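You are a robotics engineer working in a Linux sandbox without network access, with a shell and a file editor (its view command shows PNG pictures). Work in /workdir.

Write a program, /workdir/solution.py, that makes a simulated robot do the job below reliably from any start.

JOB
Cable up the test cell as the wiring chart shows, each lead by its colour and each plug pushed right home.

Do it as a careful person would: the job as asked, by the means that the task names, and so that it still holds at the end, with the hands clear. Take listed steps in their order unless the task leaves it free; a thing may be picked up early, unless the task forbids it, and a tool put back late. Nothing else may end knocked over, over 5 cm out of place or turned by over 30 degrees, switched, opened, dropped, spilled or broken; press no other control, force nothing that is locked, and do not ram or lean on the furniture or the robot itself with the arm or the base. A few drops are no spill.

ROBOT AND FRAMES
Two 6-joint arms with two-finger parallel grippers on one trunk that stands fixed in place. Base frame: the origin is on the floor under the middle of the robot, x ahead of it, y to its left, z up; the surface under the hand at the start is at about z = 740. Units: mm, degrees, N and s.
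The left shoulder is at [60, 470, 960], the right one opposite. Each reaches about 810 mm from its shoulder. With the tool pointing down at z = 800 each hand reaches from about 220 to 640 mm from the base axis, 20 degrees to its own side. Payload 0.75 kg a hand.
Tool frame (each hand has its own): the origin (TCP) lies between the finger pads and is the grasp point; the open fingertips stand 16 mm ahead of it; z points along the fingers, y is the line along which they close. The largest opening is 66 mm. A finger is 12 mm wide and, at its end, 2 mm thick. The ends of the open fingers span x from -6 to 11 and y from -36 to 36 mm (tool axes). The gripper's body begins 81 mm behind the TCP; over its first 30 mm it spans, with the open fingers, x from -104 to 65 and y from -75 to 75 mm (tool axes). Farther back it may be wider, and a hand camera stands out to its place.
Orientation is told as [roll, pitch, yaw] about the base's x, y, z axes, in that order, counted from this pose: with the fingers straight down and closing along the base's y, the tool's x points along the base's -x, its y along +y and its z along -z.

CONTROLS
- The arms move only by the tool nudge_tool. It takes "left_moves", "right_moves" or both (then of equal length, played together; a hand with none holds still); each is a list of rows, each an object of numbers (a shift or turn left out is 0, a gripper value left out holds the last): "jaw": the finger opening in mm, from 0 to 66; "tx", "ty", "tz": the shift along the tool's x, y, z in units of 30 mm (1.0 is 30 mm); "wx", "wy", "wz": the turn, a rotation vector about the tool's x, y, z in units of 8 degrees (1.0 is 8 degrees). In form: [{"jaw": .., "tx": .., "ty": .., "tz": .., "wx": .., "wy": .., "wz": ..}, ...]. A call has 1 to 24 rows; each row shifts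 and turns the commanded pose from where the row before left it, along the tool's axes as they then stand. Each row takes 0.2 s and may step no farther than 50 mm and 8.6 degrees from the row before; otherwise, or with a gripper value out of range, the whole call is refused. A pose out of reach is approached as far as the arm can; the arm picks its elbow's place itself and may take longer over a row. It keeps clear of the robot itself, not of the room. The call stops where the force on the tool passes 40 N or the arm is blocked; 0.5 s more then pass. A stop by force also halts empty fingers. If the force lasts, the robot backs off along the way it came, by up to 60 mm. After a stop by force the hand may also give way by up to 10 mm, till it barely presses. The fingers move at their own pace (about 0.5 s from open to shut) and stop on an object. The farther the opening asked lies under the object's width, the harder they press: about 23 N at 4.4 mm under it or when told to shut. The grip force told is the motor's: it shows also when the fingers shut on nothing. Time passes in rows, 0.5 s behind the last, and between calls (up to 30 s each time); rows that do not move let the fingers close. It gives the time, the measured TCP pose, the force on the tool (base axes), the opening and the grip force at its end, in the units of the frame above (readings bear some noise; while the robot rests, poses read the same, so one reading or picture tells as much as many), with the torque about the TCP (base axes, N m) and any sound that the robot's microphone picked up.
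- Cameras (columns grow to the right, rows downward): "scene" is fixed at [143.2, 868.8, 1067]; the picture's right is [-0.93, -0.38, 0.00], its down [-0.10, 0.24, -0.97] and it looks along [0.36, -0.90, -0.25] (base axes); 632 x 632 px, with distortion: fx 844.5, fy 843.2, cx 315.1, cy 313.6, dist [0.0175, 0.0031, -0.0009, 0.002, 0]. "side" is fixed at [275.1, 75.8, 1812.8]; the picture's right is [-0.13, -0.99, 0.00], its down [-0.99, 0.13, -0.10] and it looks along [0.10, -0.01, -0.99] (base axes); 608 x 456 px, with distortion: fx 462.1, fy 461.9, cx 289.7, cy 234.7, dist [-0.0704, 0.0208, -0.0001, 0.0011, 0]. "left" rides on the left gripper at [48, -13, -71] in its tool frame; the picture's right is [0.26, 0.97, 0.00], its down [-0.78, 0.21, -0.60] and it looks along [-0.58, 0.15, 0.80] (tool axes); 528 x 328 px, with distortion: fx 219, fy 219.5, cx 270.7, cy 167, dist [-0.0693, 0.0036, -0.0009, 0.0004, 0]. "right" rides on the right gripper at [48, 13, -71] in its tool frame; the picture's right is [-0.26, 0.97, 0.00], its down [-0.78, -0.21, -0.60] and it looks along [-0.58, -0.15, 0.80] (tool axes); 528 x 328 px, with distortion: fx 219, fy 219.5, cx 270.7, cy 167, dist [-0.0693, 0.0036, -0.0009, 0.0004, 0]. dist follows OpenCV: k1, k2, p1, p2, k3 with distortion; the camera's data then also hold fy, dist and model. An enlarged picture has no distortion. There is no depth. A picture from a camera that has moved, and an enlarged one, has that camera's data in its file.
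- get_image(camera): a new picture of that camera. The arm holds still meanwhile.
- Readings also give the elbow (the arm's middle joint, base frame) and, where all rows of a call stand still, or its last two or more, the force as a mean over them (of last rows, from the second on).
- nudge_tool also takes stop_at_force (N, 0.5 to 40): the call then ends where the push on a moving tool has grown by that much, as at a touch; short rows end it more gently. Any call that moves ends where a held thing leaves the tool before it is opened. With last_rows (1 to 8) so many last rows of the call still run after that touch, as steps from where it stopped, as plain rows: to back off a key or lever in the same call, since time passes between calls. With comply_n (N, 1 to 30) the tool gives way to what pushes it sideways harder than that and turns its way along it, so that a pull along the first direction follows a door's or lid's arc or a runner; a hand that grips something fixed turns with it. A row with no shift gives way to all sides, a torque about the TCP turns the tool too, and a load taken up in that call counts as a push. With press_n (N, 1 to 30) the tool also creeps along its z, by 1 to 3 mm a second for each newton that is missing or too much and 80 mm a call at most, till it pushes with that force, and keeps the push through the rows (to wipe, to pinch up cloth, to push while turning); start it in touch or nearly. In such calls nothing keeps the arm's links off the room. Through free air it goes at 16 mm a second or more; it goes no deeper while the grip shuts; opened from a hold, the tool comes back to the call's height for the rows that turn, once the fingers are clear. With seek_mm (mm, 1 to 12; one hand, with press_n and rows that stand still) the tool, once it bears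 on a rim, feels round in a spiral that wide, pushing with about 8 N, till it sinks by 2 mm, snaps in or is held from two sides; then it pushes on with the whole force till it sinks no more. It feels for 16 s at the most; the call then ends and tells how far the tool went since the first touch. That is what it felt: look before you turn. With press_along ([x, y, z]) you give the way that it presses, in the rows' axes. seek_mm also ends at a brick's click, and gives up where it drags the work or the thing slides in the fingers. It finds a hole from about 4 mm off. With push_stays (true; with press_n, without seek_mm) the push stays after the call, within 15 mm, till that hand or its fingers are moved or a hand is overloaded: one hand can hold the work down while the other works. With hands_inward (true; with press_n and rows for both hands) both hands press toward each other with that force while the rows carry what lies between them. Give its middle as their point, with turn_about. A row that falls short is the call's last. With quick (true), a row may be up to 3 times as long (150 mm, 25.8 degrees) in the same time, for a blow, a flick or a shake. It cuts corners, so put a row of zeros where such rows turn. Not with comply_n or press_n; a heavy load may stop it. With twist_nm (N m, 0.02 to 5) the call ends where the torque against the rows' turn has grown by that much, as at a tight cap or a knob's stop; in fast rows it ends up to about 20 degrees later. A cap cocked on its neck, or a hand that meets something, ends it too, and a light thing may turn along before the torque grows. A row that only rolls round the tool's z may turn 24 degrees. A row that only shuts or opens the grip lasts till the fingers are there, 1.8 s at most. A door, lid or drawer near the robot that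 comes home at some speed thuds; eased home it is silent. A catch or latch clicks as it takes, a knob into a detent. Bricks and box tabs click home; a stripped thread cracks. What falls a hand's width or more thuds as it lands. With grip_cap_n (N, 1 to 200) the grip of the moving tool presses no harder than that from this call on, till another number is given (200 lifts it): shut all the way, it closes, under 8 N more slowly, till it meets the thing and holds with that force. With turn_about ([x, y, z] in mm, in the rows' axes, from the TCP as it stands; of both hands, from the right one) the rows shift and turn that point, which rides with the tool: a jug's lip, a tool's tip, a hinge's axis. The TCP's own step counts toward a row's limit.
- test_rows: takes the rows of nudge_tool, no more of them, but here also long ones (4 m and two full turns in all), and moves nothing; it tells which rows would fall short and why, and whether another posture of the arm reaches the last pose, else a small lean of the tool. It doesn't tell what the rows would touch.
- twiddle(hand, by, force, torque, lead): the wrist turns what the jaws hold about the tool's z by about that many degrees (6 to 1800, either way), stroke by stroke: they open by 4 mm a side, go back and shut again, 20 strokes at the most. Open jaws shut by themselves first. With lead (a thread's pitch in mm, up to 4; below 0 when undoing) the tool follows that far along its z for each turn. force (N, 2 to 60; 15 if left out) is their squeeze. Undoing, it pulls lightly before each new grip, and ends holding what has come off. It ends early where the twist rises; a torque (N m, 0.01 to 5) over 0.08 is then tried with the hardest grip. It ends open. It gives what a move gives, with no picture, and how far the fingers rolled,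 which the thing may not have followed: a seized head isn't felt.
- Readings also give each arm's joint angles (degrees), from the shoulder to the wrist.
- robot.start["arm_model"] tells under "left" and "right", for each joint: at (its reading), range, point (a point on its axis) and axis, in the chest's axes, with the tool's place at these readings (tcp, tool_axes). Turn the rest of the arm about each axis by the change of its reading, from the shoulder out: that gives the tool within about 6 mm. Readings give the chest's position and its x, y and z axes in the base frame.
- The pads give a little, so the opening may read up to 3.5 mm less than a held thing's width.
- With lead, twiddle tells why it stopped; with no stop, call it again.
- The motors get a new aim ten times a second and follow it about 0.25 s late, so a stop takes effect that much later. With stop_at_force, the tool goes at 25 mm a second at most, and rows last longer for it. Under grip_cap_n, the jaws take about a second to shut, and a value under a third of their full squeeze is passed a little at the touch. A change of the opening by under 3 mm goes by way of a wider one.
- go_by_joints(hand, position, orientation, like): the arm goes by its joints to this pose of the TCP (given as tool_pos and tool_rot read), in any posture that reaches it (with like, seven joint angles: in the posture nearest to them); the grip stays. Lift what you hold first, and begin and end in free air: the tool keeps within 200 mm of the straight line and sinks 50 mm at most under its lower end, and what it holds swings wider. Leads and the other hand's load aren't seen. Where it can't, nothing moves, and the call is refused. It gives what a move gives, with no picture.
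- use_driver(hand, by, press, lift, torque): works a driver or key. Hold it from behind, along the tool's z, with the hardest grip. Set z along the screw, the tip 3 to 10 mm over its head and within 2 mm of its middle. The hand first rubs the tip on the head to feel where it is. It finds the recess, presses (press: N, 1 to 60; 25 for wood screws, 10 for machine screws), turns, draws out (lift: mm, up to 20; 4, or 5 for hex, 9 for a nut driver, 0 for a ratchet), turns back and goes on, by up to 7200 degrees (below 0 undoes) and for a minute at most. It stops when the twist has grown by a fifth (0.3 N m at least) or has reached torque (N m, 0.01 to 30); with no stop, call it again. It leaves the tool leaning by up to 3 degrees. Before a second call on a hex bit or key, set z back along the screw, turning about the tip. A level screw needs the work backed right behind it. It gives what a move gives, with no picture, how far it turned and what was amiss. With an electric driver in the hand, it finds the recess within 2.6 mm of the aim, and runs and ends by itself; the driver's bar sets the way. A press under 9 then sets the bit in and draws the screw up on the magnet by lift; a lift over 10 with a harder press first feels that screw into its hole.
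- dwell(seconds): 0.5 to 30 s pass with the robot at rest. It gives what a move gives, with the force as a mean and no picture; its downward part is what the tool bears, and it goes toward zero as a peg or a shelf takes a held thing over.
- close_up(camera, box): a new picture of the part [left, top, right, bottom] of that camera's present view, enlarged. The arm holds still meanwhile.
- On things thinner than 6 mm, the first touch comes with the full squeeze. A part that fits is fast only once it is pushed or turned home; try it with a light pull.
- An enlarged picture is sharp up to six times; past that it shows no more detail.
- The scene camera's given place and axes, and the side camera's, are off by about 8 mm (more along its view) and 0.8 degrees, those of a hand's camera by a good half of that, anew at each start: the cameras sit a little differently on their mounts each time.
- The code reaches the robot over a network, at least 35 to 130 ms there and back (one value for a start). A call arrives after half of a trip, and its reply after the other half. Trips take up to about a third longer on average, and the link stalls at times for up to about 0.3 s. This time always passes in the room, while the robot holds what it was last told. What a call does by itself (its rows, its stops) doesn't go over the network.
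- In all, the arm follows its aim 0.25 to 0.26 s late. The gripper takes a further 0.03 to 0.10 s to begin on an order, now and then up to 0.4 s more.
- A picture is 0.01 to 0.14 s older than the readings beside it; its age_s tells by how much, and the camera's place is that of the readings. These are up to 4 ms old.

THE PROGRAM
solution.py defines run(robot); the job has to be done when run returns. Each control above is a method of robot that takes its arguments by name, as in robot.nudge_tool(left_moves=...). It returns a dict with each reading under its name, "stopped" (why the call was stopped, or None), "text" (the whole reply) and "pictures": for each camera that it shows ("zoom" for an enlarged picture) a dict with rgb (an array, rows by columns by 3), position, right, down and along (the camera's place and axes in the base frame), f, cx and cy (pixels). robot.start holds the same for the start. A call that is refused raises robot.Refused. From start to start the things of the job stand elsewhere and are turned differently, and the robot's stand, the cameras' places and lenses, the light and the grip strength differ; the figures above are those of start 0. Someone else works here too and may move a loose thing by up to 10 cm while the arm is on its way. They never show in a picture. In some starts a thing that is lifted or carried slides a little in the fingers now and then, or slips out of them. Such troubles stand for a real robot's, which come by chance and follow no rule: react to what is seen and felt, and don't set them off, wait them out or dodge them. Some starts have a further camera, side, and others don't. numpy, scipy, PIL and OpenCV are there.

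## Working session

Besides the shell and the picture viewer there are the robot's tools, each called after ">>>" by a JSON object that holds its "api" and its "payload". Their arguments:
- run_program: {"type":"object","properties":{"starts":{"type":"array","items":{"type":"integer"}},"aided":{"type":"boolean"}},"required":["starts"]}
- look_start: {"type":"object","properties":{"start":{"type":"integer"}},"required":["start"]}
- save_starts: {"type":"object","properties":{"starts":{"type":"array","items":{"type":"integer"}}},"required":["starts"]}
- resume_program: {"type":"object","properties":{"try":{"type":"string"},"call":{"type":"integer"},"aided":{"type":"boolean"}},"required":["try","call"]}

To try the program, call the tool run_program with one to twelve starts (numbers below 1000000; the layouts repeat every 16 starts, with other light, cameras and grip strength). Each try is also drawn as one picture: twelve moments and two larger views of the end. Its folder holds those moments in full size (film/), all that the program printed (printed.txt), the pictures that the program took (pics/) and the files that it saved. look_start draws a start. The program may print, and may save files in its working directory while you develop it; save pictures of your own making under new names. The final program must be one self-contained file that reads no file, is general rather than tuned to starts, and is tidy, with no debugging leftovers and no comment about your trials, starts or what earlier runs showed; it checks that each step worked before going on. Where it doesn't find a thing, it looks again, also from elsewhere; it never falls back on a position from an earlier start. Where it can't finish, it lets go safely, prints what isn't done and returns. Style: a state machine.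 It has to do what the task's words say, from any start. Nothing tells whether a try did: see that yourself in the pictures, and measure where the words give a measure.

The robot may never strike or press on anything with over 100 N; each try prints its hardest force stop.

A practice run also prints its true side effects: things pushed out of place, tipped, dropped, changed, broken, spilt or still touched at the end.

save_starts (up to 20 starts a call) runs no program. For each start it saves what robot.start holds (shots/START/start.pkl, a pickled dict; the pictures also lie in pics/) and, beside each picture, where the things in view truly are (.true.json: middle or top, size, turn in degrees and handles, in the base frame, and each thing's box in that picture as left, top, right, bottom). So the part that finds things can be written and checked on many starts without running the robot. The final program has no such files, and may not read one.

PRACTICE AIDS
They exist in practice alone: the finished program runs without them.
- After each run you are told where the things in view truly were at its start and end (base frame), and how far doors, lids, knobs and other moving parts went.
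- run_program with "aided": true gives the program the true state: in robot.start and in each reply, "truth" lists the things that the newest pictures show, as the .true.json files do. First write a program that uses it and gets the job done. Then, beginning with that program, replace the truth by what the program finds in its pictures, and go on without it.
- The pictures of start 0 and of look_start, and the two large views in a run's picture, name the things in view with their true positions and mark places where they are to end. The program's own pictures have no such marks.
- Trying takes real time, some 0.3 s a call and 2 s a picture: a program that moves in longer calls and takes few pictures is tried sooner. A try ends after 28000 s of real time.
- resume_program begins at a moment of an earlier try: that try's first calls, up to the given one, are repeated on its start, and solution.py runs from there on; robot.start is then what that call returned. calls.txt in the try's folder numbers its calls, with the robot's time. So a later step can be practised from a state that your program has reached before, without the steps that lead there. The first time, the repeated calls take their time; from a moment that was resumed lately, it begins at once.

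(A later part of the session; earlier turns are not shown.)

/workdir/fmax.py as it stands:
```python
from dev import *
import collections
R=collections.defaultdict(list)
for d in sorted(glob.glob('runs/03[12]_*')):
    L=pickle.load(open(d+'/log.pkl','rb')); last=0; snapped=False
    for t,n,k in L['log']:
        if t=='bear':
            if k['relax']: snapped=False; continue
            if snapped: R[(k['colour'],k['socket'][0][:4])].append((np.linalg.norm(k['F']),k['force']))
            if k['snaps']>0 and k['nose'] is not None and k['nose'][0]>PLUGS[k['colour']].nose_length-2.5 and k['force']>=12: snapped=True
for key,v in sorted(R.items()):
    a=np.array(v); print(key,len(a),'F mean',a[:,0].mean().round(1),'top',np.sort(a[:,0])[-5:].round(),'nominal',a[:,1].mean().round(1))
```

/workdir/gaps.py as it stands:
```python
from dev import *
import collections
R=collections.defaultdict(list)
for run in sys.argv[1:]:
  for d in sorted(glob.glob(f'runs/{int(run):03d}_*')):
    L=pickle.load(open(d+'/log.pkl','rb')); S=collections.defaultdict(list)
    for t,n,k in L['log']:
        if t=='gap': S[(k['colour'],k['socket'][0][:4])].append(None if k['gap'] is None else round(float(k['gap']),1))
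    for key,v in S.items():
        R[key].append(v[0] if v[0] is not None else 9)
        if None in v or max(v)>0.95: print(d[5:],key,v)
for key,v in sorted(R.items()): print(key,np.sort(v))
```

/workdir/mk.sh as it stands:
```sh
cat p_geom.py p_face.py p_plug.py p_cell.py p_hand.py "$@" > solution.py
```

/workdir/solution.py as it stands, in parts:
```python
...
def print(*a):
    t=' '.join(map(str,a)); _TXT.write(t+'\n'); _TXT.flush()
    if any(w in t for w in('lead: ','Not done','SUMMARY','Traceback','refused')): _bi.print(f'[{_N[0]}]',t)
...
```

>>> {"api": "run_program", "payload": {"starts": [130,146,129,133,136,138,139,141]}}

```text
start 130: the program ran to its end; ended at 572 s after 424 calls; force stops 0; side effects: none; picture: runs/038_start130/film.png
truly, at the start (base frame, mm): red lead middle [362.0, 233.0, 743.0]; red plug middle [465.0, 329.0, 747.0], turned -66.0 degrees; red plug middle [502.0, 247.0, 747.0], turned -66.0 degrees; green lead middle [315.0, 130.0, 745.0]; green plug middle [454.0, 146.0, 748.0], turned -100.0 degrees; green plug middle [438.0, 62.0, 748.0], turned -100.0 degrees; white lead middle [320.0, 12.0, 744.0]; white plug middle [457.0, -16.0, 746.0], turned -120.0 degrees; white plug middle [412.0, -94.0, 746.0], turned -120.0 degrees; yellow lead middle [298.0, -165.0, 743.0]; yellow plug middle [439.0, -171.0, 746.0], turned -111.0 degrees; yellow plug middle [406.0, -255.0, 746.0], turned -111.0 degrees
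truly, at the end (base frame, mm): red lead middle [425.0, 195.0, 757.0]; red plug middle [566.0, 326.0, 780.0], turned -97.0 degrees; red plug middle [522.0, 25.0, 779.0], turned -98.0 degrees; green lead middle [425.0, 92.0, 758.0]; green plug middle [547.0, 197.0, 780.0], turned -97.0 degrees; green plug middle [530.0, 79.0, 780.0], turned -98.0 degrees; white lead middle [377.0, -103.0, 757.0]; white plug middle [506.0, -89.0, 780.0], turned -98.0 degrees; white plug middle [490.0, -203.0, 780.0], turned -98.0 degrees; yellow lead middle [379.0, -193.0, 755.0]; yellow plug middle [514.0, -35.0, 780.0], turned -98.0 degrees; yellow plug middle [465.0, -378.0, 780.0], turned -99.0 degrees
[113] white lead: the plug sits askew in the fingers
[424] SUMMARY home 8 picks 9 pushes 8 calls 424 real 995 cpu 32

start 146: the program ran to its end; ended at 576 s after 413 calls; force stops 0; side effects: none; picture: runs/038_start146/film.png
truly, at the start (base frame, mm): red lead middle [362.0, 233.0, 743.0]; red plug middle [465.0, 329.0, 747.0], turned -66.0 degrees; red plug middle [502.0, 247.0, 747.0], turned -66.0 degrees; green lead middle [315.0, 130.0, 745.0]; green plug middle [454.0, 146.0, 748.0], turned -100.0 degrees; green plug middle [438.0, 62.0, 748.0], turned -100.0 degrees; white lead middle [320.0, 12.0, 744.0]; white plug middle [457.0, -16.0, 746.0], turned -120.0 degrees; white plug middle [412.0, -94.0, 746.0], turned -120.0 degrees; yellow lead middle [298.0, -165.0, 743.0]; yellow plug middle [439.0, -171.0, 746.0], turned -111.0 degrees; yellow plug middle [406.0, -255.0, 746.0], turned -111.0 degrees
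truly, at the end (base frame, mm): red lead middle [425.0, 194.0, 757.0]; red plug middle [566.0, 326.0, 780.0], turned -98.0 degrees; red plug middle [522.0, 24.0, 780.0], turned -98.0 degrees; green lead middle [424.0, 92.0, 759.0]; green plug middle [547.0, 198.0, 780.0], turned -98.0 degrees; green plug middle [530.0, 79.0, 780.0], turned -98.0 degrees; white lead middle [377.0, -104.0, 757.0]; white plug middle [506.0, -89.0, 780.0], turned -98.0 degrees; white plug middle [490.0, -203.0, 780.0], turned -98.0 degrees; yellow lead middle [379.0, -193.0, 755.0]; yellow plug middle [514.0, -35.0, 780.0], turned -98.0 degrees; yellow plug middle [465.0, -378.0, 780.0], turned -98.0 degrees
[413] SUMMARY home 8 picks 8 pushes 8 calls 413 real 997 cpu 41

start 129: the program ran to its end; ended at 532 s after 392 calls; force stops 0; side effects: none; picture: runs/038_start129/film.png
truly, at the start (base frame, mm): red lead middle [270.0, 399.0, 739.0]; red plug middle [395.0, 338.0, 747.0], turned -134.0 degrees; red plug middle [334.0, 275.0, 747.0], turned -134.0 degrees; green lead middle [328.0, 25.0, 743.0]; green plug middle [459.0, 75.0, 747.0], turned -88.0 degrees; green plug middle [463.0, -15.0, 747.0], turned -88.0 degrees; white lead middle [296.0, -151.0, 744.0]; white plug middle [428.0, -119.0, 746.0], turned -89.0 degrees; white plug middle [428.0, -208.0, 746.0], turned -96.0 degrees; yellow lead middle [293.0, -209.0, 743.0]; yellow plug middle [427.0, -171.0, 746.0], turned -90.0 degrees; yellow plug middle [427.0, -261.0, 746.0], turned -91.0 degrees
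truly, at the end (base frame, mm): red lead middle [425.0, 191.0, 758.0]; red plug middle [566.0, 326.0, 780.0], turned -98.0 degrees; red plug middle [522.0, 25.0, 780.0], turned -98.0 degrees; green lead middle [410.0, 163.0, 757.0]; green plug middle [548.0, 198.0, 780.0], turned -98.0 degrees; green plug middle [530.0, 79.0, 780.0], turned -98.0 degrees; white lead middle [370.0, -120.0, 755.0]; white plug middle [506.0, -89.0, 780.0], turned -98.0 degrees; white plug middle [490.0, -203.0, 779.0], turned -98.0 degrees; yellow lead middle [379.0, -193.0, 756.0]; yellow plug middle [514.0, -35.0, 780.0], turned -98.0 degrees; yellow plug middle [465.0, -378.0, 780.0], turned -98.0 degrees
[392] SUMMARY home 8 picks 8 pushes 8 calls 392 real 909 cpu 34

start 133: the program ran to its end; ended at 554 s after 399 calls; force stops 0; side effects: none; picture: runs/038_start133/film.png
truly, at the start (base frame, mm): red lead middle [344.0, 225.0, 744.0]; red plug middle [457.0, 300.0, 747.0], turned -80.0 degrees; red plug middle [486.0, 213.0, 747.0], turned -72.0 degrees; green lead middle [298.0, 186.0, 743.0]; green plug middle [432.0, 163.0, 748.0], turned -116.0 degrees; green plug middle [397.0, 80.0, 747.0], turned -117.0 degrees; white lead middle [281.0, -59.0, 743.0]; white plug middle [398.0, 18.0, 746.0], turned -76.0 degrees; white plug middle [421.0, -69.0, 746.0], turned -76.0 degrees; yellow lead middle [306.0, -239.0, 743.0]; yellow plug middle [439.0, -285.0, 746.0], turned -128.0 degrees; yellow plug middle [384.0, -356.0, 746.0], turned -128.0 degrees
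truly, at the end (base frame, mm): red lead middle [427.0, 197.0, 758.0]; red plug middle [566.0, 326.0, 780.0], turned -98.0 degrees; red plug middle [522.0, 24.0, 780.0], turned -98.0 degrees; green lead middle [408.0, 144.0, 755.0]; green plug middle [547.0, 197.0, 781.0], turned -97.0 degrees; green plug middle [530.0, 79.0, 780.0], turned -98.0 degrees; white lead middle [369.0, -127.0, 755.0]; white plug middle [506.0, -89.0, 780.0], turned -98.0 degrees; white plug middle [490.0, -203.0, 780.0], turned -98.0 degrees; yellow lead middle [378.0, -188.0, 759.0]; yellow plug middle [514.0, -35.0, 780.0], turned -98.0 degrees; yellow plug middle [464.0, -378.0, 780.0], turned -98.0 degrees
[399] SUMMARY home 8 picks 8 pushes 8 calls 399 real 932 cpu 30

start 136: the program ran to its end; ended at 580 s after 412 calls; force stops 0; side effects: none; picture: runs/038_start136/film.png
truly, at the start (base frame, mm): red lead middle [325.0, 325.0, 743.0]; red plug middle [453.0, 381.0, 747.0], turned -85.0 degrees; red plug middle [461.0, 291.0, 747.0], turned -85.0 degrees; green lead middle [307.0, 79.0, 745.0]; green plug middle [443.0, 109.0, 747.0], turned -95.0 degrees; green plug middle [435.0, 20.0, 747.0], turned -98.0 degrees; white lead middle [315.0, -45.0, 743.0]; white plug middle [455.0, -45.0, 746.0], turned -108.0 degrees; white plug middle [427.0, -130.0, 746.0], turned -108.0 degrees; yellow lead middle [276.0, -299.0, 743.0]; yellow plug middle [378.0, -203.0, 746.0], turned -66.0 degrees; yellow plug middle [416.0, -285.0, 746.0], turned -66.0 degrees
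truly, at the end (base frame, mm): red lead middle [421.0, 186.0, 757.0]; red plug middle [566.0, 326.0, 780.0], turned -98.0 degrees; red plug middle [522.0, 25.0, 780.0], turned -98.0 degrees; green lead middle [424.0, 179.0, 756.0]; green plug middle [547.0, 198.0, 780.0], turned -98.0 degrees; green plug middle [530.0, 79.0, 780.0], turned -98.0 degrees; white lead middle [371.0, -114.0, 754.0]; white plug middle [506.0, -89.0, 780.0], turned -98.0 degrees; white plug middle [490.0, -203.0, 779.0], turned -98.0 degrees; yellow lead middle [380.0, -193.0, 759.0]; yellow plug middle [514.0, -35.0, 780.0], turned -98.0 degrees; yellow plug middle [465.0, -378.0, 780.0], turned -98.0 degrees
[341] white lead: the plug sits askew in the fingers
[412] SUMMARY home 8 picks 9 pushes 8 calls 412 real 961 cpu 27

start 138: the program ran to its end; ended at 566 s after 398 calls; force stops 0; side effects: none; picture: runs/038_start138/film.png
truly, at the start (base frame, mm): red lead middle [344.0, 344.0, 743.0]; red plug middle [476.0, 392.0, 747.0], turned -89.0 degrees; red plug middle [477.0, 302.0, 747.0], turned -89.0 degrees; green lead middle [337.0, 124.0, 743.0]; green plug middle [465.0, 183.0, 747.0], turned -84.0 degrees; green plug middle [474.0, 93.0, 747.0], turned -84.0 degrees; white lead middle [276.0, -1.0, 744.0]; white plug middle [413.0, -33.0, 746.0], turned -123.0 degrees; white plug middle [365.0, -109.0, 746.0], turned -123.0 degrees; yellow lead middle [271.0, -349.0, 743.0]; yellow plug middle [381.0, -261.0, 746.0], turned -70.0 degrees; yellow plug middle [411.0, -346.0, 746.0], turned -70.0 degrees
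truly, at the end (base frame, mm): red lead middle [425.0, 190.0, 758.0]; red plug middle [566.0, 326.0, 780.0], turned -98.0 degrees; red plug middle [522.0, 25.0, 780.0], turned -98.0 degrees; green lead middle [410.0, 150.0, 755.0]; green plug middle [547.0, 198.0, 780.0], turned -98.0 degrees; green plug middle [530.0, 79.0, 780.0], turned -98.0 degrees; white lead middle [371.0, -121.0, 755.0]; white plug middle [506.0, -89.0, 780.0], turned -98.0 degrees; white plug middle [490.0, -203.0, 780.0], turned -98.0 degrees; yellow lead middle [378.0, -188.0, 759.0]; yellow plug middle [514.0, -35.0, 780.0], turned -98.0 degrees; yellow plug middle [465.0, -378.0, 780.0], turned -98.0 degrees
[398] SUMMARY home 8 picks 8 pushes 8 calls 398 real 906 cpu 32

start 139: the program ran to its end; ended at 530 s after 402 calls; force stops 0; side effects: none; picture: runs/038_start139/film.png
truly, at the start (base frame, mm): red lead middle [350.0, 305.0, 743.0]; red plug middle [480.0, 357.0, 747.0], turned -87.0 degrees; red plug middle [485.0, 267.0, 747.0], turned -87.0 degrees; green lead middle [337.0, 92.0, 743.0]; green plug middle [436.0, 191.0, 747.0], turned -64.0 degrees; green plug middle [476.0, 110.0, 747.0], turned -64.0 degrees; white lead middle [287.0, -168.0, 743.0]; white plug middle [387.0, -70.0, 746.0], turned -65.0 degrees; white plug middle [425.0, -151.0, 746.0], turned -65.0 degrees; yellow lead middle [287.0, -258.0, 745.0]; yellow plug middle [424.0, -284.0, 746.0], turned -122.0 degrees; yellow plug middle [380.0, -364.0, 746.0], turned -119.0 degrees
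truly, at the end (base frame, mm): red lead middle [425.0, 191.0, 758.0]; red plug middle [566.0, 326.0, 780.0], turned -98.0 degrees; red plug middle [523.0, 25.0, 780.0], turned -99.0 degrees; green lead middle [409.0, 149.0, 755.0]; green plug middle [547.0, 198.0, 780.0], turned -98.0 degrees; green plug middle [530.0, 79.0, 780.0], turned -98.0 degrees; white lead middle [368.0, -124.0, 755.0]; white plug middle [506.0, -89.0, 780.0], turned -98.0 degrees; white plug middle [490.0, -203.0, 780.0], turned -98.0 degrees; yellow lead middle [380.0, -189.0, 760.0]; yellow plug middle [514.0, -35.0, 780.0], turned -98.0 degrees; yellow plug middle [465.0, -378.0, 780.0], turned -98.0 degrees
[402] SUMMARY home 8 picks 8 pushes 8 calls 402 real 915 cpu 27

start 141: the program ran to its end; ended at 526 s after 399 calls; force stops 0; side effects: none; picture: runs/038_start141/film.png
truly, at the start (base frame, mm): red lead middle [315.0, 361.0, 743.0]; red plug middle [452.0, 333.0, 747.0], turned -120.0 degrees; red plug middle [407.0, 255.0, 747.0], turned -120.0 degrees; green lead middle [374.0, 116.0, 743.0]; green plug middle [511.0, 145.0, 747.0], turned -97.0 degrees; green plug middle [500.0, 55.0, 747.0], turned -97.0 degrees; white lead middle [334.0, -111.0, 743.0]; white plug middle [471.0, -136.0, 746.0], turned -119.0 degrees; white plug middle [428.0, -215.0, 746.0], turned -119.0 degrees; yellow lead middle [272.0, -307.0, 743.0]; yellow plug middle [407.0, -266.0, 746.0], turned -91.0 degrees; yellow plug middle [404.0, -356.0, 746.0], turned -91.0 degrees
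truly, at the end (base frame, mm): red lead middle [421.0, 186.0, 757.0]; red plug middle [566.0, 326.0, 780.0], turned -98.0 degrees; red plug middle [522.0, 24.0, 780.0], turned -98.0 degrees; green lead middle [424.0, 179.0, 756.0]; green plug middle [547.0, 197.0, 780.0], turned -98.0 degrees; green plug middle [530.0, 79.0, 780.0], turned -98.0 degrees; white lead middle [371.0, -121.0, 755.0]; white plug middle [506.0, -89.0, 780.0], turned -98.0 degrees; white plug middle [490.0, -203.0, 780.0], turned -98.0 degrees; yellow lead middle [378.0, -189.0, 759.0]; yellow plug middle [514.0, -35.0, 780.0], turned -98.0 degrees; yellow plug middle [465.0, -378.0, 780.0], turned -98.0 degrees
[399] SUMMARY home 8 picks 8 pushes 8 calls 399 real 881 cpu 29
```

```bash
cd /workdir; python3 gaps.py 38; sed -i "s#runs/03\[12\]_\*#runs/038_*#" fmax.py; python3 fmax.py; grep -B4 "askew" runs/038_start130/log.txt runs/038_start136/log.txt runs/032_start8/log.txt | cut -c1-190; sh mk.sh p_job.py; python3 -c "import solution"; wc -l solution.py
```

```text
('green', 'cont') [0.1 0.2 0.2 0.2 0.3 0.4 0.4 0.5]
('green', 'enab') [-0.1  0.1  0.1  0.2  0.2  0.2  0.3  0.3]
('red', 'cont') [-0.   0.3  0.3  0.3  0.4  0.4  0.5  0.7]
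('red', 'stop') [0.  0.1 0.1 0.2 0.2 0.2 0.3 0.4]
('white', 'cell') [0.2 0.4 0.5 0.6 0.6 0.7 0.9 0.9]
('white', 'cont') [0.2 0.3 0.3 0.4 0.5 0.5 0.7 0.8]
('yellow', 'cont') [-0.1 -0.   0.1  0.1  0.2  0.2  0.3  0.3]
('yellow', 'netw') [-0.2 -0.1  0.   0.  -0.   0.1  0.3  0.8]
('green', 'cont') 14 F mean 28.2 top [30. 30. 32. 32. 32.] nominal 14.0
('green', 'enab') 14 F mean 24.6 top [26. 27. 27. 27. 28.] nominal 13.6
('red', 'cont') 14 F mean 28.6 top [30. 30. 31. 32. 35.] nominal 13.6
('red', 'stop') 15 F mean 22.6 top [25. 26. 26. 26. 26.] nominal 13.3
('white', 'cell') 15 F mean 21.6 top [23. 23. 23. 24. 24.] nominal 18.5
('white', 'cont') 13 F mean 23.6 top [26. 27. 27. 27. 29.] nominal 19.3
('yellow', 'cont') 13 F mean 27.9 top [29. 30. 30. 31. 32.] nominal 20.8
('yellow', 'netw') 12 F mean 19.5 top [21. 22. 22. 24. 25.] nominal 14.4
runs/038_start130/log.txt-   [111] step to [ 408. -185.  820.] miss [ 1.31  0.01 -0.06  0.11  0.16 -0.33] F [ 6.5  6.4 -4. ] 16.2
runs/038_start130/log.txt-[111] sight white  t=142.6
runs/038_start130/log.txt-   [112] step nose [-45.67   7.87  -1.3 ] turn [-0.18  0.16 -0.41] F [-4.9 -4.   2.9] 16.2
runs/038_start130/log.txt-   [113] plug 0.91 [ 457.49 -186.98  771.02   -0.39   14.04   -8.57] in hand [12.57 -2.63 -3.74 -1.2  13.36 -0.28] 
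runs/038_start130/log.txt:white lead: the plug sits askew in the fingers
--
runs/038_start136/log.txt-   [339] step to [ 410. -197.  820.] miss [ 1.15  2.05  2.    0.06 -0.12 -0.18] F [ 6.   6.8 -3.5] 15.7
runs/038_start136/log.txt-[339] sight white  t=482.5
runs/038_start136/log.txt-   [340] step nose [-45.81   8.    -0.42] turn [-0.08  0.07 -0.59] F [-5.4 -3.9  2.8] 15.7
runs/038_start136/log.txt-   [341] plug 0.72 [ 448.57 -195.41  779.67    0.45   -0.59   -9.9 ] in hand [ 0.72 -0.16  1.02  0.59 -0.97 -0.01] 
runs/038_start136/log.txt:white lead: the plug sits askew in the fingers
--
runs/032_start8/log.txt-   [72] step to [ 382. -372.  820.] miss [ 1.19  0.26  0.8   0.2  -0.2  -0.01] F [ 6.5  2.8 -3.5] 13.7
runs/032_start8/log.txt-[72] sight yellow  t=97.6
runs/032_start8/log.txt-   [73] step nose [-45.73   9.72   0.08] turn [ 0.22 -0.04  0.14] F [-4.3 -1.   3.2] 13.7
runs/032_start8/log.txt-   [74] plug 0.96 [ 420.23 -369.29  780.74   -2.8   -17.07  -10.2 ] in hand [  2.86  -0.13  -4.29  -1.65 -17.01  -1.08] 
runs/032_start8/log.txt:yellow lead: the plug sits askew in the fingers
1612 solution.py
```

```bash
cd /workdir && wc -l solution.py && md5sum solution.py && python3 -c "import solution; print('ok')" && ls runs | tail -5 && sed -n 1,80p solution.py
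```

```text
1612 solution.py
091d4f9ed5c60a749653b3980af83b64  solution.py
ok
038_start136
038_start138
038_start139
038_start141
038_start146
"""Cable up the test cell: both plugs of each lead go into the sockets that the wiring chart gives for its colour.

Each hand finds the devices on its side by the lettering of their fronts, and the plugs by their colour and outline.
A plug is taken from the table, measured in the fingers, lined up with its socket and pushed till it has snapped in
and goes no deeper. At the end every plug is looked at, and pushed again if it stands off its device.
"""

from collections import Counter, namedtuple
from itertools import combinations, product

import cv2
import numpy as np
from scipy.optimize import least_squares, nnls
from scipy.spatial import ConvexHull
from scipy.spatial.distance import cdist
from scipy.spatial.transform import Rotation

# ---------------------------------------------------------------------------------------------
# Poses (4 x 4 matrices, mm) and pictures
# ---------------------------------------------------------------------------------------------


def pose(shift=(0, 0, 0), turn=(0, 0, 0)):
    """A pose from a shift and a rotation vector in degrees."""
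    T = np.eye(4)
    T[:3, :3] = cv2.Rodrigues(np.radians(np.array(turn, float)))[0]
    T[:3, 3] = shift
    return T


def inverse(T):
    return np.linalg.inv(T)


def turn_of(T):
    """The rotation vector of a pose, in degrees."""
    return Rotation.from_matrix(T[:3, :3]).as_rotvec(degrees=True)


def twist_of(T):
    return np.r_[T[:3, 3], turn_of(T)]


def heading_of(T):
    return np.degrees(np.arctan2(T[1, 0], T[0, 0]))


def roll_of(T):
    return np.degrees(np.arctan2(T[2, 1], T[2, 2]))


def levelled(T):
    return pose(T[:3, 3], (0, 0, heading_of(T)))


def rolled(T, angle):
    return T @ pose(turn=(angle, 0, 0))


def raised(T, height):
    return pose((0, 0, height)) @ T


def carry(T, points):
    return np.asarray(points, float) @ T[:3, :3].T + T[:3, 3]


def box_corners(xs, ys, zs):
    return np.array(list(product(xs, ys, zs)), float)


class Picture:
    """A picture with its camera's lens and pose."""

    def __init__(self, data):
        self.rgb = np.ascontiguousarray(data["rgb"])
        self.grey = cv2.cvtColor(self.rgb, cv2.COLOR_RGB2GRAY).astype(np.float32)
        self.size = np.array(self.grey.shape[::-1])
        self.f = data["f"]
        self.K = np.array([[self.f, 0, data["cx"]], [0, data.get("fy", self.f), data["cy"]], [0, 0, 1]])
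```

>>> {"api": "run_program", "payload": {"starts": [160,161,162,163,164,165,166,167,168,169,170,171], "aided": false}}

```text
start 160: the program ran to its end; ended at 518 s after 400 calls; force stops 0; side effects: none; picture: runs/039_start160/film.png
truly, at the start (base frame, mm): red lead middle [357.0, 366.0, 743.0]; red plug middle [487.0, 315.0, 747.0], turned -130.0 degrees; red plug middle [429.0, 246.0, 747.0], turned -130.0 degrees; green lead middle [361.0, 183.0, 743.0]; green plug middle [500.0, 170.0, 747.0], turned -114.0 degrees; green plug middle [464.0, 88.0, 747.0], turned -114.0 degrees; white lead middle [326.0, -5.0, 743.0]; white plug middle [466.0, 1.0, 746.0], turned -106.0 degrees; white plug middle [441.0, -85.0, 746.0], turned -106.0 degrees; yellow lead middle [278.0, -182.0, 743.0]; yellow plug middle [410.0, -228.0, 746.0], turned -128.0 degrees; yellow plug middle [355.0, -299.0, 746.0], turned -128.0 degrees
truly, at the end (base frame, mm): red lead middle [426.0, 193.0, 758.0]; red plug middle [566.0, 326.0, 780.0], turned -98.0 degrees; red plug middle [522.0, 25.0, 779.0], turned -98.0 degrees; green lead middle [407.0, 143.0, 755.0]; green plug middle [547.0, 197.0, 780.0], turned -97.0 degrees; green plug middle [530.0, 79.0, 780.0], turned -98.0 degrees; white lead middle [369.0, -118.0, 755.0]; white plug middle [506.0, -89.0, 779.0], turned -98.0 degrees; white plug middle [490.0, -203.0, 780.0], turned -98.0 degrees; yellow lead middle [379.0, -196.0, 758.0]; yellow plug middle [514.0, -35.0, 780.0], turned -97.0 degrees; yellow plug middle [465.0, -378.0, 780.0], turned -98.0 degrees

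start 161: the program ran to its end; ended at 534 s after 392 calls; force stops 0; side effects: none; picture: runs/039_start161/film.png
truly, at the start (base frame, mm): red lead middle [270.0, 399.0, 739.0]; red plug middle [395.0, 338.0, 747.0], turned -134.0 degrees; red plug middle [334.0, 275.0, 747.0], turned -134.0 degrees; green lead middle [328.0, 25.0, 743.0]; green plug middle [459.0, 75.0, 747.0], turned -88.0 degrees; green plug middle [463.0, -15.0, 747.0], turned -88.0 degrees; white lead middle [296.0, -151.0, 744.0]; white plug middle [428.0, -119.0, 746.0], turned -89.0 degrees; white plug middle [428.0, -208.0, 746.0], turned -96.0 degrees; yellow lead middle [293.0, -209.0, 743.0]; yellow plug middle [427.0, -171.0, 746.0], turned -90.0 degrees; yellow plug middle [427.0, -261.0, 746.0], turned -91.0 degrees
truly, at the end (base frame, mm): red lead middle [425.0, 191.0, 758.0]; red plug middle [566.0, 326.0, 780.0], turned -98.0 degrees; red plug middle [522.0, 25.0, 780.0], turned -98.0 degrees; green lead middle [410.0, 164.0, 756.0]; green plug middle [547.0, 198.0, 780.0], turned -98.0 degrees; green plug middle [530.0, 79.0, 780.0], turned -98.0 degrees; white lead middle [370.0, -121.0, 756.0]; white plug middle [506.0, -89.0, 780.0], turned -98.0 degrees; white plug middle [490.0, -203.0, 780.0], turned -98.0 degrees; yellow lead middle [379.0, -193.0, 756.0]; yellow plug middle [514.0, -35.0, 780.0], turned -98.0 degrees; yellow plug middle [465.0, -378.0, 780.0], turned -98.0 degrees

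start 162: the program ran to its end; ended at 668 s after 486 calls; force stops 0; side effects: none; picture: runs/039_start162/film.png
truly, at the start (base frame, mm): red lead middle [362.0, 233.0, 743.0]; red plug middle [465.0, 329.0, 747.0], turned -66.0 degrees; red plug middle [502.0, 247.0, 747.0], turned -66.0 degrees; green lead middle [315.0, 130.0, 745.0]; green plug middle [454.0, 146.0, 748.0], turned -100.0 degrees; green plug middle [438.0, 62.0, 748.0], turned -100.0 degrees; white lead middle [320.0, 12.0, 744.0]; white plug middle [457.0, -16.0, 746.0], turned -120.0 degrees; white plug middle [412.0, -94.0, 746.0], turned -120.0 degrees; yellow lead middle [298.0, -165.0, 743.0]; yellow plug middle [439.0, -171.0, 746.0], turned -111.0 degrees; yellow plug middle [406.0, -255.0, 746.0], turned -111.0 degrees
truly, at the end (base frame, mm): red lead middle [426.0, 195.0, 756.0]; red plug middle [566.0, 326.0, 780.0], turned -98.0 degrees; red plug middle [522.0, 24.0, 780.0], turned -98.0 degrees; green lead middle [428.0, 89.0, 759.0]; green plug middle [548.0, 198.0, 780.0], turned -98.0 degrees; green plug middle [530.0, 79.0, 780.0], turned -98.0 degrees; white lead middle [376.0, -106.0, 756.0]; white plug middle [506.0, -89.0, 780.0], turned -99.0 degrees; white plug middle [490.0, -203.0, 780.0], turned -98.0 degrees; yellow lead middle [379.0, -195.0, 754.0]; yellow plug middle [514.0, -35.0, 779.0], turned -98.0 degrees; yellow plug middle [465.0, -378.0, 780.0], turned -98.0 degrees
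white lead: the plug slipped out
yellow lead: the plug is not right home

start 163: the program ran to its end; ended at 581 s after 427 calls; force stops 0; side effects: none; picture: runs/039_start163/film.png
truly, at the start (base frame, mm): red lead middle [343.0, 380.0, 743.0]; red plug middle [479.0, 345.0, 747.0], turned -123.0 degrees; red plug middle [430.0, 270.0, 747.0], turned -123.0 degrees; green lead middle [322.0, 155.0, 743.0]; green plug middle [456.0, 199.0, 747.0], turned -91.0 degrees; green plug middle [454.0, 109.0, 747.0], turned -91.0 degrees; white lead middle [256.0, -60.0, 743.0]; white plug middle [373.0, 18.0, 746.0], turned -75.0 degrees; white plug middle [396.0, -69.0, 746.0], turned -75.0 degrees; yellow lead middle [271.0, -342.0, 743.0]; yellow plug middle [378.0, -251.0, 746.0], turned -68.0 degrees; yellow plug middle [411.0, -334.0, 746.0], turned -68.0 degrees
truly, at the end (base frame, mm): red lead middle [424.0, 191.0, 758.0]; red plug middle [566.0, 326.0, 780.0], turned -98.0 degrees; red plug middle [522.0, 25.0, 780.0], turned -99.0 degrees; green lead middle [409.0, 147.0, 755.0]; green plug middle [547.0, 198.0, 780.0], turned -98.0 degrees; green plug middle [530.0, 79.0, 780.0], turned -98.0 degrees; white lead middle [367.0, -133.0, 755.0]; white plug middle [506.0, -89.0, 780.0], turned -98.0 degrees; white plug middle [490.0, -203.0, 780.0], turned -98.0 degrees; yellow lead middle [378.0, -194.0, 758.0]; yellow plug middle [514.0, -35.0, 780.0], turned -98.0 degrees; yellow plug middle [465.0, -378.0, 780.0], turned -98.0 degrees
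yellow lead: the plug sits askew in the fingers

start 164: the program ran to its end; ended at 535 s after 409 calls; force stops 0; side effects: none; picture: runs/039_start164/film.png
truly, at the start (base frame, mm): red lead middle [359.0, 254.0, 743.0]; red plug middle [497.0, 281.0, 747.0], turned -98.0 degrees; red plug middle [484.0, 192.0, 747.0], turned -98.0 degrees; green lead middle [261.0, 32.0, 744.0]; green plug middle [385.0, 99.0, 747.0], turned -80.0 degrees; green plug middle [395.0, 10.0, 748.0], turned -76.0 degrees; white lead middle [337.0, -119.0, 744.0]; white plug middle [463.0, -59.0, 746.0], turned -83.0 degrees; white plug middle [473.0, -148.0, 746.0], turned -85.0 degrees; yellow lead middle [289.0, -207.0, 744.0]; yellow plug middle [429.0, -193.0, 746.0], turned -102.0 degrees; yellow plug middle [410.0, -282.0, 746.0], turned -104.0 degrees
truly, at the end (base frame, mm): red lead middle [426.0, 196.0, 755.0]; red plug middle [566.0, 326.0, 780.0], turned -98.0 degrees; red plug middle [523.0, 24.0, 780.0], turned -98.0 degrees; green lead middle [414.0, 116.0, 757.0]; green plug middle [547.0, 197.0, 779.0], turned -97.0 degrees; green plug middle [530.0, 79.0, 780.0], turned -98.0 degrees; white lead middle [389.0, -83.0, 758.0]; white plug middle [506.0, -89.0, 780.0], turned -98.0 degrees; white plug middle [490.0, -203.0, 780.0], turned -98.0 degrees; yellow lead middle [380.0, -194.0, 758.0]; yellow plug middle [514.0, -35.0, 780.0], turned -98.0 degrees; yellow plug middle [465.0, -378.0, 780.0], turned -98.0 degrees

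start 165: the program ran to its end; ended at 539 s after 396 calls; force stops 0; side effects: none; picture: runs/039_start165/film.png
truly, at the start (base frame, mm): red lead middle [344.0, 225.0, 744.0]; red plug middle [457.0, 300.0, 747.0], turned -80.0 degrees; red plug middle [486.0, 213.0, 747.0], turned -72.0 degrees; green lead middle [298.0, 186.0, 743.0]; green plug middle [432.0, 163.0, 748.0], turned -116.0 degrees; green plug middle [397.0, 80.0, 747.0], turned -117.0 degrees; white lead middle [281.0, -59.0, 743.0]; white plug middle [398.0, 18.0, 746.0], turned -76.0 degrees; white plug middle [421.0, -69.0, 746.0], turned -76.0 degrees; yellow lead middle [306.0, -239.0, 743.0]; yellow plug middle [439.0, -285.0, 746.0], turned -128.0 degrees; yellow plug middle [384.0, -356.0, 746.0], turned -128.0 degrees
truly, at the end (base frame, mm): red lead middle [427.0, 196.0, 755.0]; red plug middle [566.0, 326.0, 779.0], turned -98.0 degrees; red plug middle [522.0, 25.0, 780.0], turned -98.0 degrees; green lead middle [408.0, 137.0, 755.0]; green plug middle [547.0, 198.0, 781.0], turned -95.0 degrees; green plug middle [530.0, 79.0, 779.0], turned -97.0 degrees; white lead middle [369.0, -125.0, 755.0]; white plug middle [506.0, -89.0, 780.0], turned -98.0 degrees; white plug middle [490.0, -203.0, 780.0], turned -98.0 degrees; yellow lead middle [378.0, -188.0, 759.0]; yellow plug middle [514.0, -35.0, 780.0], turned -98.0 degrees; yellow plug middle [465.0, -378.0, 780.0], turned -98.0 degrees

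start 166: the program ran to its end; ended at 557 s after 407 calls; force stops 0; side effects: none; picture: runs/039_start166/film.png
truly, at the start (base frame, mm): red lead middle [333.0, 312.0, 744.0]; red plug middle [444.0, 398.0, 747.0], turned -71.0 degrees; red plug middle [474.0, 314.0, 747.0], turned -71.0 degrees; green lead middle [331.0, 200.0, 744.0]; green plug middle [461.0, 153.0, 747.0], turned -127.0 degrees; green plug middle [408.0, 79.0, 747.0], turned -128.0 degrees; white lead middle [328.0, -82.0, 743.0]; white plug middle [461.0, -127.0, 746.0], turned -127.0 degrees; white plug middle [406.0, -199.0, 746.0], turned -127.0 degrees; yellow lead middle [278.0, -260.0, 743.0]; yellow plug middle [419.0, -266.0, 746.0], turned -111.0 degrees; yellow plug middle [386.0, -350.0, 746.0], turned -111.0 degrees
truly, at the end (base frame, mm): red lead middle [425.0, 189.0, 756.0]; red plug middle [566.0, 326.0, 780.0], turned -97.0 degrees; red plug middle [522.0, 24.0, 780.0], turned -98.0 degrees; green lead middle [408.0, 145.0, 756.0]; green plug middle [548.0, 198.0, 780.0], turned -98.0 degrees; green plug middle [530.0, 79.0, 780.0], turned -98.0 degrees; white lead middle [370.0, -121.0, 755.0]; white plug middle [506.0, -89.0, 780.0], turned -98.0 degrees; white plug middle [490.0, -203.0, 780.0], turned -98.0 degrees; yellow lead middle [378.0, -189.0, 760.0]; yellow plug middle [514.0, -35.0, 780.0], turned -98.0 degrees; yellow plug middle [465.0, -378.0, 780.0], turned -98.0 degrees

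start 167: the program ran to its end; ended at 576 s after 406 calls; force stops 0; side effects: none; picture: runs/039_start167/film.png
truly, at the start (base frame, mm): red lead middle [363.0, 340.0, 743.0]; red plug middle [503.0, 329.0, 747.0], turned -113.0 degrees; red plug middle [467.0, 246.0, 747.0], turned -113.0 degrees; green lead middle [340.0, 102.0, 743.0]; green plug middle [452.0, 186.0, 747.0], turned -72.0 degrees; green plug middle [480.0, 100.0, 747.0], turned -72.0 degrees; white lead middle [290.0, -119.0, 743.0]; white plug middle [432.0, -114.0, 746.0], turned -108.0 degrees; white plug middle [405.0, -199.0, 747.0], turned -109.0 degrees; yellow lead middle [266.0, -209.0, 744.0]; yellow plug middle [398.0, -256.0, 746.0], turned -128.0 degrees; yellow plug middle [343.0, -327.0, 746.0], turned -128.0 degrees; wiring chart middle [779.0, -44.0, 873.0], turned -100.0 degrees
truly, at the end (base frame, mm): red lead middle [424.0, 190.0, 759.0]; red plug middle [566.0, 326.0, 781.0], turned -97.0 degrees; red plug middle [523.0, 24.0, 780.0], turned -98.0 degrees; green lead middle [409.0, 145.0, 756.0]; green plug middle [547.0, 197.0, 781.0], turned -97.0 degrees; green plug middle [530.0, 79.0, 780.0], turned -98.0 degrees; white lead middle [408.0, -75.0, 761.0]; white plug middle [506.0, -89.0, 780.0], turned -98.0 degrees; white plug middle [490.0, -203.0, 780.0], turned -99.0 degrees; yellow lead middle [379.0, -200.0, 759.0]; yellow plug middle [514.0, -35.0, 780.0], turned -98.0 degrees; yellow plug middle [465.0, -378.0, 780.0], turned -98.0 degrees
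yellow lead: the plug slipped out

start 168: the program ran to its end; ended at 544 s after 414 calls; force stops 0; side effects: none; picture: runs/039_start168/film.png
truly, at the start (base frame, mm): red lead middle [325.0, 325.0, 743.0]; red plug middle [453.0, 381.0, 747.0], turned -85.0 degrees; red plug middle [461.0, 291.0, 747.0], turned -85.0 degrees; green lead middle [307.0, 79.0, 745.0]; green plug middle [443.0, 109.0, 747.0], turned -95.0 degrees; green plug middle [435.0, 20.0, 747.0], turned -98.0 degrees; white lead middle [315.0, -45.0, 743.0]; white plug middle [455.0, -45.0, 746.0], turned -108.0 degrees; white plug middle [427.0, -130.0, 746.0], turned -108.0 degrees; yellow lead middle [276.0, -299.0, 743.0]; yellow plug middle [378.0, -203.0, 746.0], turned -66.0 degrees; yellow plug middle [416.0, -285.0, 746.0], turned -66.0 degrees
truly, at the end (base frame, mm): red lead middle [421.0, 186.0, 757.0]; red plug middle [566.0, 326.0, 780.0], turned -98.0 degrees; red plug middle [522.0, 25.0, 779.0], turned -99.0 degrees; green lead middle [424.0, 180.0, 756.0]; green plug middle [547.0, 198.0, 780.0], turned -98.0 degrees; green plug middle [530.0, 79.0, 780.0], turned -98.0 degrees; white lead middle [370.0, -117.0, 755.0]; white plug middle [506.0, -89.0, 780.0], turned -98.0 degrees; white plug middle [490.0, -203.0, 780.0], turned -98.0 degrees; yellow lead middle [379.0, -193.0, 760.0]; yellow plug middle [514.0, -35.0, 780.0], turned -98.0 degrees; yellow plug middle [465.0, -378.0, 780.0], turned -99.0 degrees

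start 169: the program ran to its end; ended at 693 s after 518 calls; force stops 0; side effects: none; picture: runs/039_start169/film.png
truly, at the start (base frame, mm): red lead middle [378.0, 314.0, 743.0]; red plug middle [471.0, 402.0, 747.0], turned -66.0 degrees; red plug middle [526.0, 339.0, 747.0], turned -66.0 degrees; green lead middle [314.0, 139.0, 743.0]; green plug middle [445.0, 169.0, 747.0], turned -97.0 degrees; green plug middle [444.0, 79.0, 747.0], turned -98.0 degrees; white lead middle [333.0, -135.0, 744.0]; white plug middle [439.0, -49.0, 746.0], turned -66.0 degrees; white plug middle [477.0, -131.0, 746.0], turned -67.0 degrees; yellow lead middle [265.0, -277.0, 743.0]; yellow plug middle [395.0, -232.0, 747.0], turned -96.0 degrees; yellow plug middle [399.0, -332.0, 746.0], turned -92.0 degrees
truly, at the end (base frame, mm): red lead middle [421.0, 186.0, 756.0]; red plug middle [566.0, 326.0, 780.0], turned -98.0 degrees; red plug middle [522.0, 25.0, 779.0], turned -98.0 degrees; green lead middle [423.0, 167.0, 758.0]; green plug middle [547.0, 198.0, 780.0], turned -98.0 degrees; green plug middle [530.0, 79.0, 780.0], turned -98.0 degrees; white lead middle [368.0, -122.0, 756.0]; white plug middle [506.0, -89.0, 780.0], turned -98.0 degrees; white plug middle [490.0, -203.0, 779.0], turned -98.0 degrees; yellow lead middle [379.0, -194.0, 756.0]; yellow plug middle [515.0, -35.0, 780.0], turned -98.0 degrees; yellow plug middle [465.0, -378.0, 780.0], turned -98.0 degrees
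white lead: the plug sits askew in the fingers
white lead: the plug sits askew in the fingers

start 170: the program ran to its end; ended at 522 s after 400 calls; force stops 0; side effects: none; picture: runs/039_start170/film.png
truly, at the start (base frame, mm): red lead middle [344.0, 344.0, 743.0]; red plug middle [476.0, 392.0, 747.0], turned -89.0 degrees; red plug middle [477.0, 302.0, 747.0], turned -89.0 degrees; green lead middle [337.0, 124.0, 743.0]; green plug middle [465.0, 183.0, 747.0], turned -84.0 degrees; green plug middle [474.0, 93.0, 747.0], turned -84.0 degrees; white lead middle [276.0, -1.0, 744.0]; white plug middle [413.0, -33.0, 746.0], turned -123.0 degrees; white plug middle [365.0, -109.0, 746.0], turned -123.0 degrees; yellow lead middle [271.0, -349.0, 743.0]; yellow plug middle [381.0, -261.0, 746.0], turned -70.0 degrees; yellow plug middle [411.0, -346.0, 746.0], turned -70.0 degrees
truly, at the end (base frame, mm): red lead middle [424.0, 190.0, 758.0]; red plug middle [566.0, 326.0, 780.0], turned -98.0 degrees; red plug middle [522.0, 25.0, 779.0], turned -99.0 degrees; green lead middle [410.0, 150.0, 755.0]; green plug middle [547.0, 198.0, 780.0], turned -98.0 degrees; green plug middle [530.0, 79.0, 780.0], turned -98.0 degrees; white lead middle [371.0, -121.0, 755.0]; white plug middle [506.0, -89.0, 780.0], turned -98.0 degrees; white plug middle [490.0, -203.0, 780.0], turned -98.0 degrees; yellow lead middle [378.0, -188.0, 759.0]; yellow plug middle [514.0, -35.0, 780.0], turned -98.0 degrees; yellow plug middle [465.0, -378.0, 780.0], turned -98.0 degrees

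start 171: the program ran to its end; ended at 545 s after 400 calls; force stops 0; side effects: none; picture: runs/039_start171/film.png
truly, at the start (base frame, mm): red lead middle [350.0, 305.0, 743.0]; red plug middle [480.0, 357.0, 747.0], turned -87.0 degrees; red plug middle [485.0, 267.0, 747.0], turned -87.0 degrees; green lead middle [337.0, 92.0, 743.0]; green plug middle [436.0, 191.0, 747.0], turned -64.0 degrees; green plug middle [476.0, 110.0, 747.0], turned -64.0 degrees; white lead middle [287.0, -168.0, 743.0]; white plug middle [387.0, -70.0, 746.0], turned -65.0 degrees; white plug middle [425.0, -151.0, 746.0], turned -65.0 degrees; yellow lead middle [287.0, -258.0, 745.0]; yellow plug middle [424.0, -284.0, 746.0], turned -122.0 degrees; yellow plug middle [380.0, -364.0, 746.0], turned -119.0 degrees
truly, at the end (base frame, mm): red lead middle [424.0, 191.0, 758.0]; red plug middle [566.0, 326.0, 780.0], turned -98.0 degrees; red plug middle [522.0, 25.0, 779.0], turned -98.0 degrees; green lead middle [409.0, 147.0, 755.0]; green plug middle [547.0, 197.0, 780.0], turned -98.0 degrees; green plug middle [530.0, 79.0, 780.0], turned -98.0 degrees; white lead middle [367.0, -127.0, 755.0]; white plug middle [506.0, -89.0, 780.0], turned -98.0 degrees; white plug middle [490.0, -203.0, 780.0], turned -98.0 degrees; yellow lead middle [380.0, -189.0, 760.0]; yellow plug middle [514.0, -35.0, 780.0], turned -98.0 degrees; yellow plug middle [465.0, -378.0, 780.0], turned -98.0 degrees
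```

View /workdir/runs/039_start162/film.png

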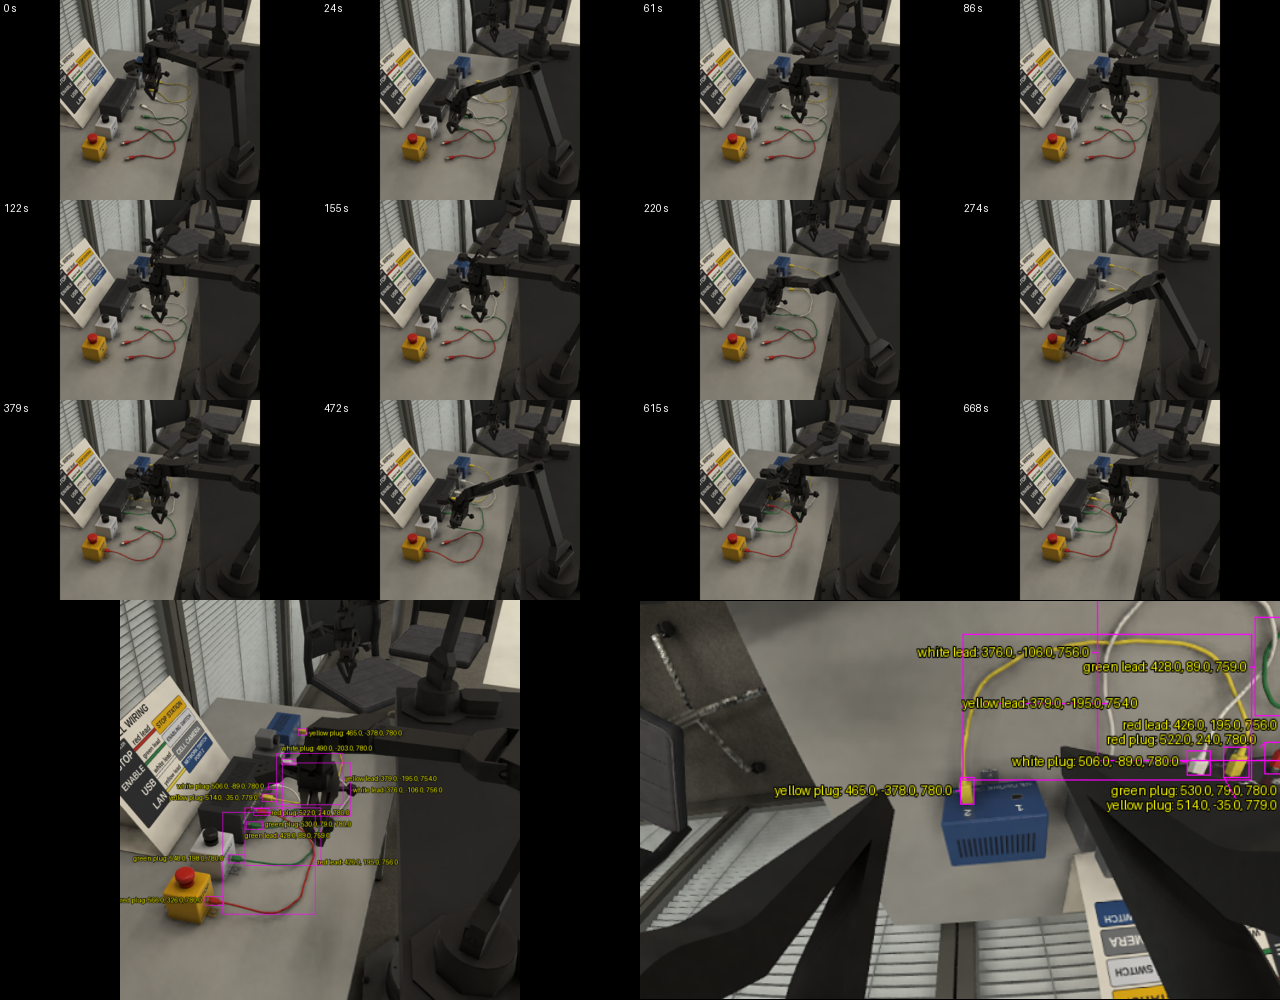

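```bash
cd /workdir && md5sum solution.py && for s in 160 161 162 163 164 165 166 167 168 169 170 171; do echo "== $s: $(cat runs/039_start$s/printed.txt | tr '\n' ';')"; done; ls runs/039_start162 runs/039_start162/film; ls runs/039_start162/pics | wc -l; ls; grep -n "WIRING\|CHART\|chart" solution.py
```

```text
091d4f9ed5c60a749653b3980af83b64  solution.py
== 160: 
== 161: 
== 162: white lead: the plug slipped out;yellow lead: the plug is not right home;
== 163: yellow lead: the plug sits askew in the fingers;
== 164: 
== 165: 
== 166: 
== 167: yellow lead: the plug slipped out;
== 168: 
== 169: white lead: the plug sits askew in the fingers;white lead: the plug sits askew in the fingers;
== 170: 
== 171: 
runs/039_start162:
calls.txt
film
film.png
pics
printed.txt
solution.py

runs/039_start162/film:
00_0s.png
01_24s.png
02_61s.png
03_86s.png
04_122s.png
05_155s.png
06_220s.png
07_274s.png
08_379s.png
09_472s.png
10_615s.png
11_668s.png
308
_res.py
an1.py
an2.py
an3.py
an4.py
an5.py
an6.py
ba.py
bak031
base.py
cal1.py
cmap.py
dbg.py
dev.py
drift.py
drop.py
exp1.py
exp2.py
exp_lib.py
faces1.py
faces2.py
faces3.py
faces4.py
faces5.py
faces6.py
faceviews.pkl
final_033.py
find1.py
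fing1.py
fing2.py
fing3.py
fmax.py
fmodels.pkl
fposes.pkl
fpre.py
gaps.py
hand_inj.py
lag2.py
lag3.py
lagdata.pkl
layouts.pkl
mk.sh
mont.py
moved.py
order1.py
p_cell.py
p_face.py
p_geom.py
p_hand.py
p_hand_024.py
p_hand_old.py
p_job.py
p_job_020.py
p_job_023.py
p_job_024.py
p_job_025.py
p_job_028.py
p_job_029.py
p_job_030.py
p_job_old.py
p_plug.py
p_plug_028.py
p_plug_old.py
pics
plugs1.py
pr1.py
pr2.py
pr_lib.py
probe.py
probe_a.py
probe_lib.py
pushes.py
q1.py
q2.py
reach1.py
reach2.py
reach3.py
reach4.py
res.py
runs
seat1.py
seat2.py
seat3.pkl
seat3.py
seat4.py
seat5.py
shots
showp.py
solution.py
start0
stiff1.py
stiff2.py
t1.py
t2.py
t3.py
t4.py
t5.py
t6.py
t7.py
t8.py
t9.py
tips1.py
tr.sh
until.py
v
z1.py
1:"""Cable up the test cell: both plugs of each lead go into the sockets that the wiring chart gives for its colour.
647:# The wiring chart, with the hand on whose side each lead runs.
649:WIRING = [
655:LEADS = {lead.colour: lead for lead in WIRING}
1014:        self.loose = {lead: [] for lead in WIRING}  # the poses of the plugs on the table, in the row's frame
1015:        self.unseen = set(WIRING)  # the leads whose plugs have to be looked for
1069:        return [lead for lead in WIRING if any(self.tries[socket] < MAX_TRIES for socket in self.open_sockets(lead))]
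1100:        taken += [self.path_from(lead, socket) for lead in WIRING for socket in lead.sockets if socket in self.home]
1327:        devices = [device for lead in WIRING if lead.side == hand.side for device, _ in lead.sockets[1:]]
1571:        due = [(lead, socket) for lead in WIRING for socket in lead.sockets if socket in self.home - self.inspected]
1605:        for lead in WIRING:
```

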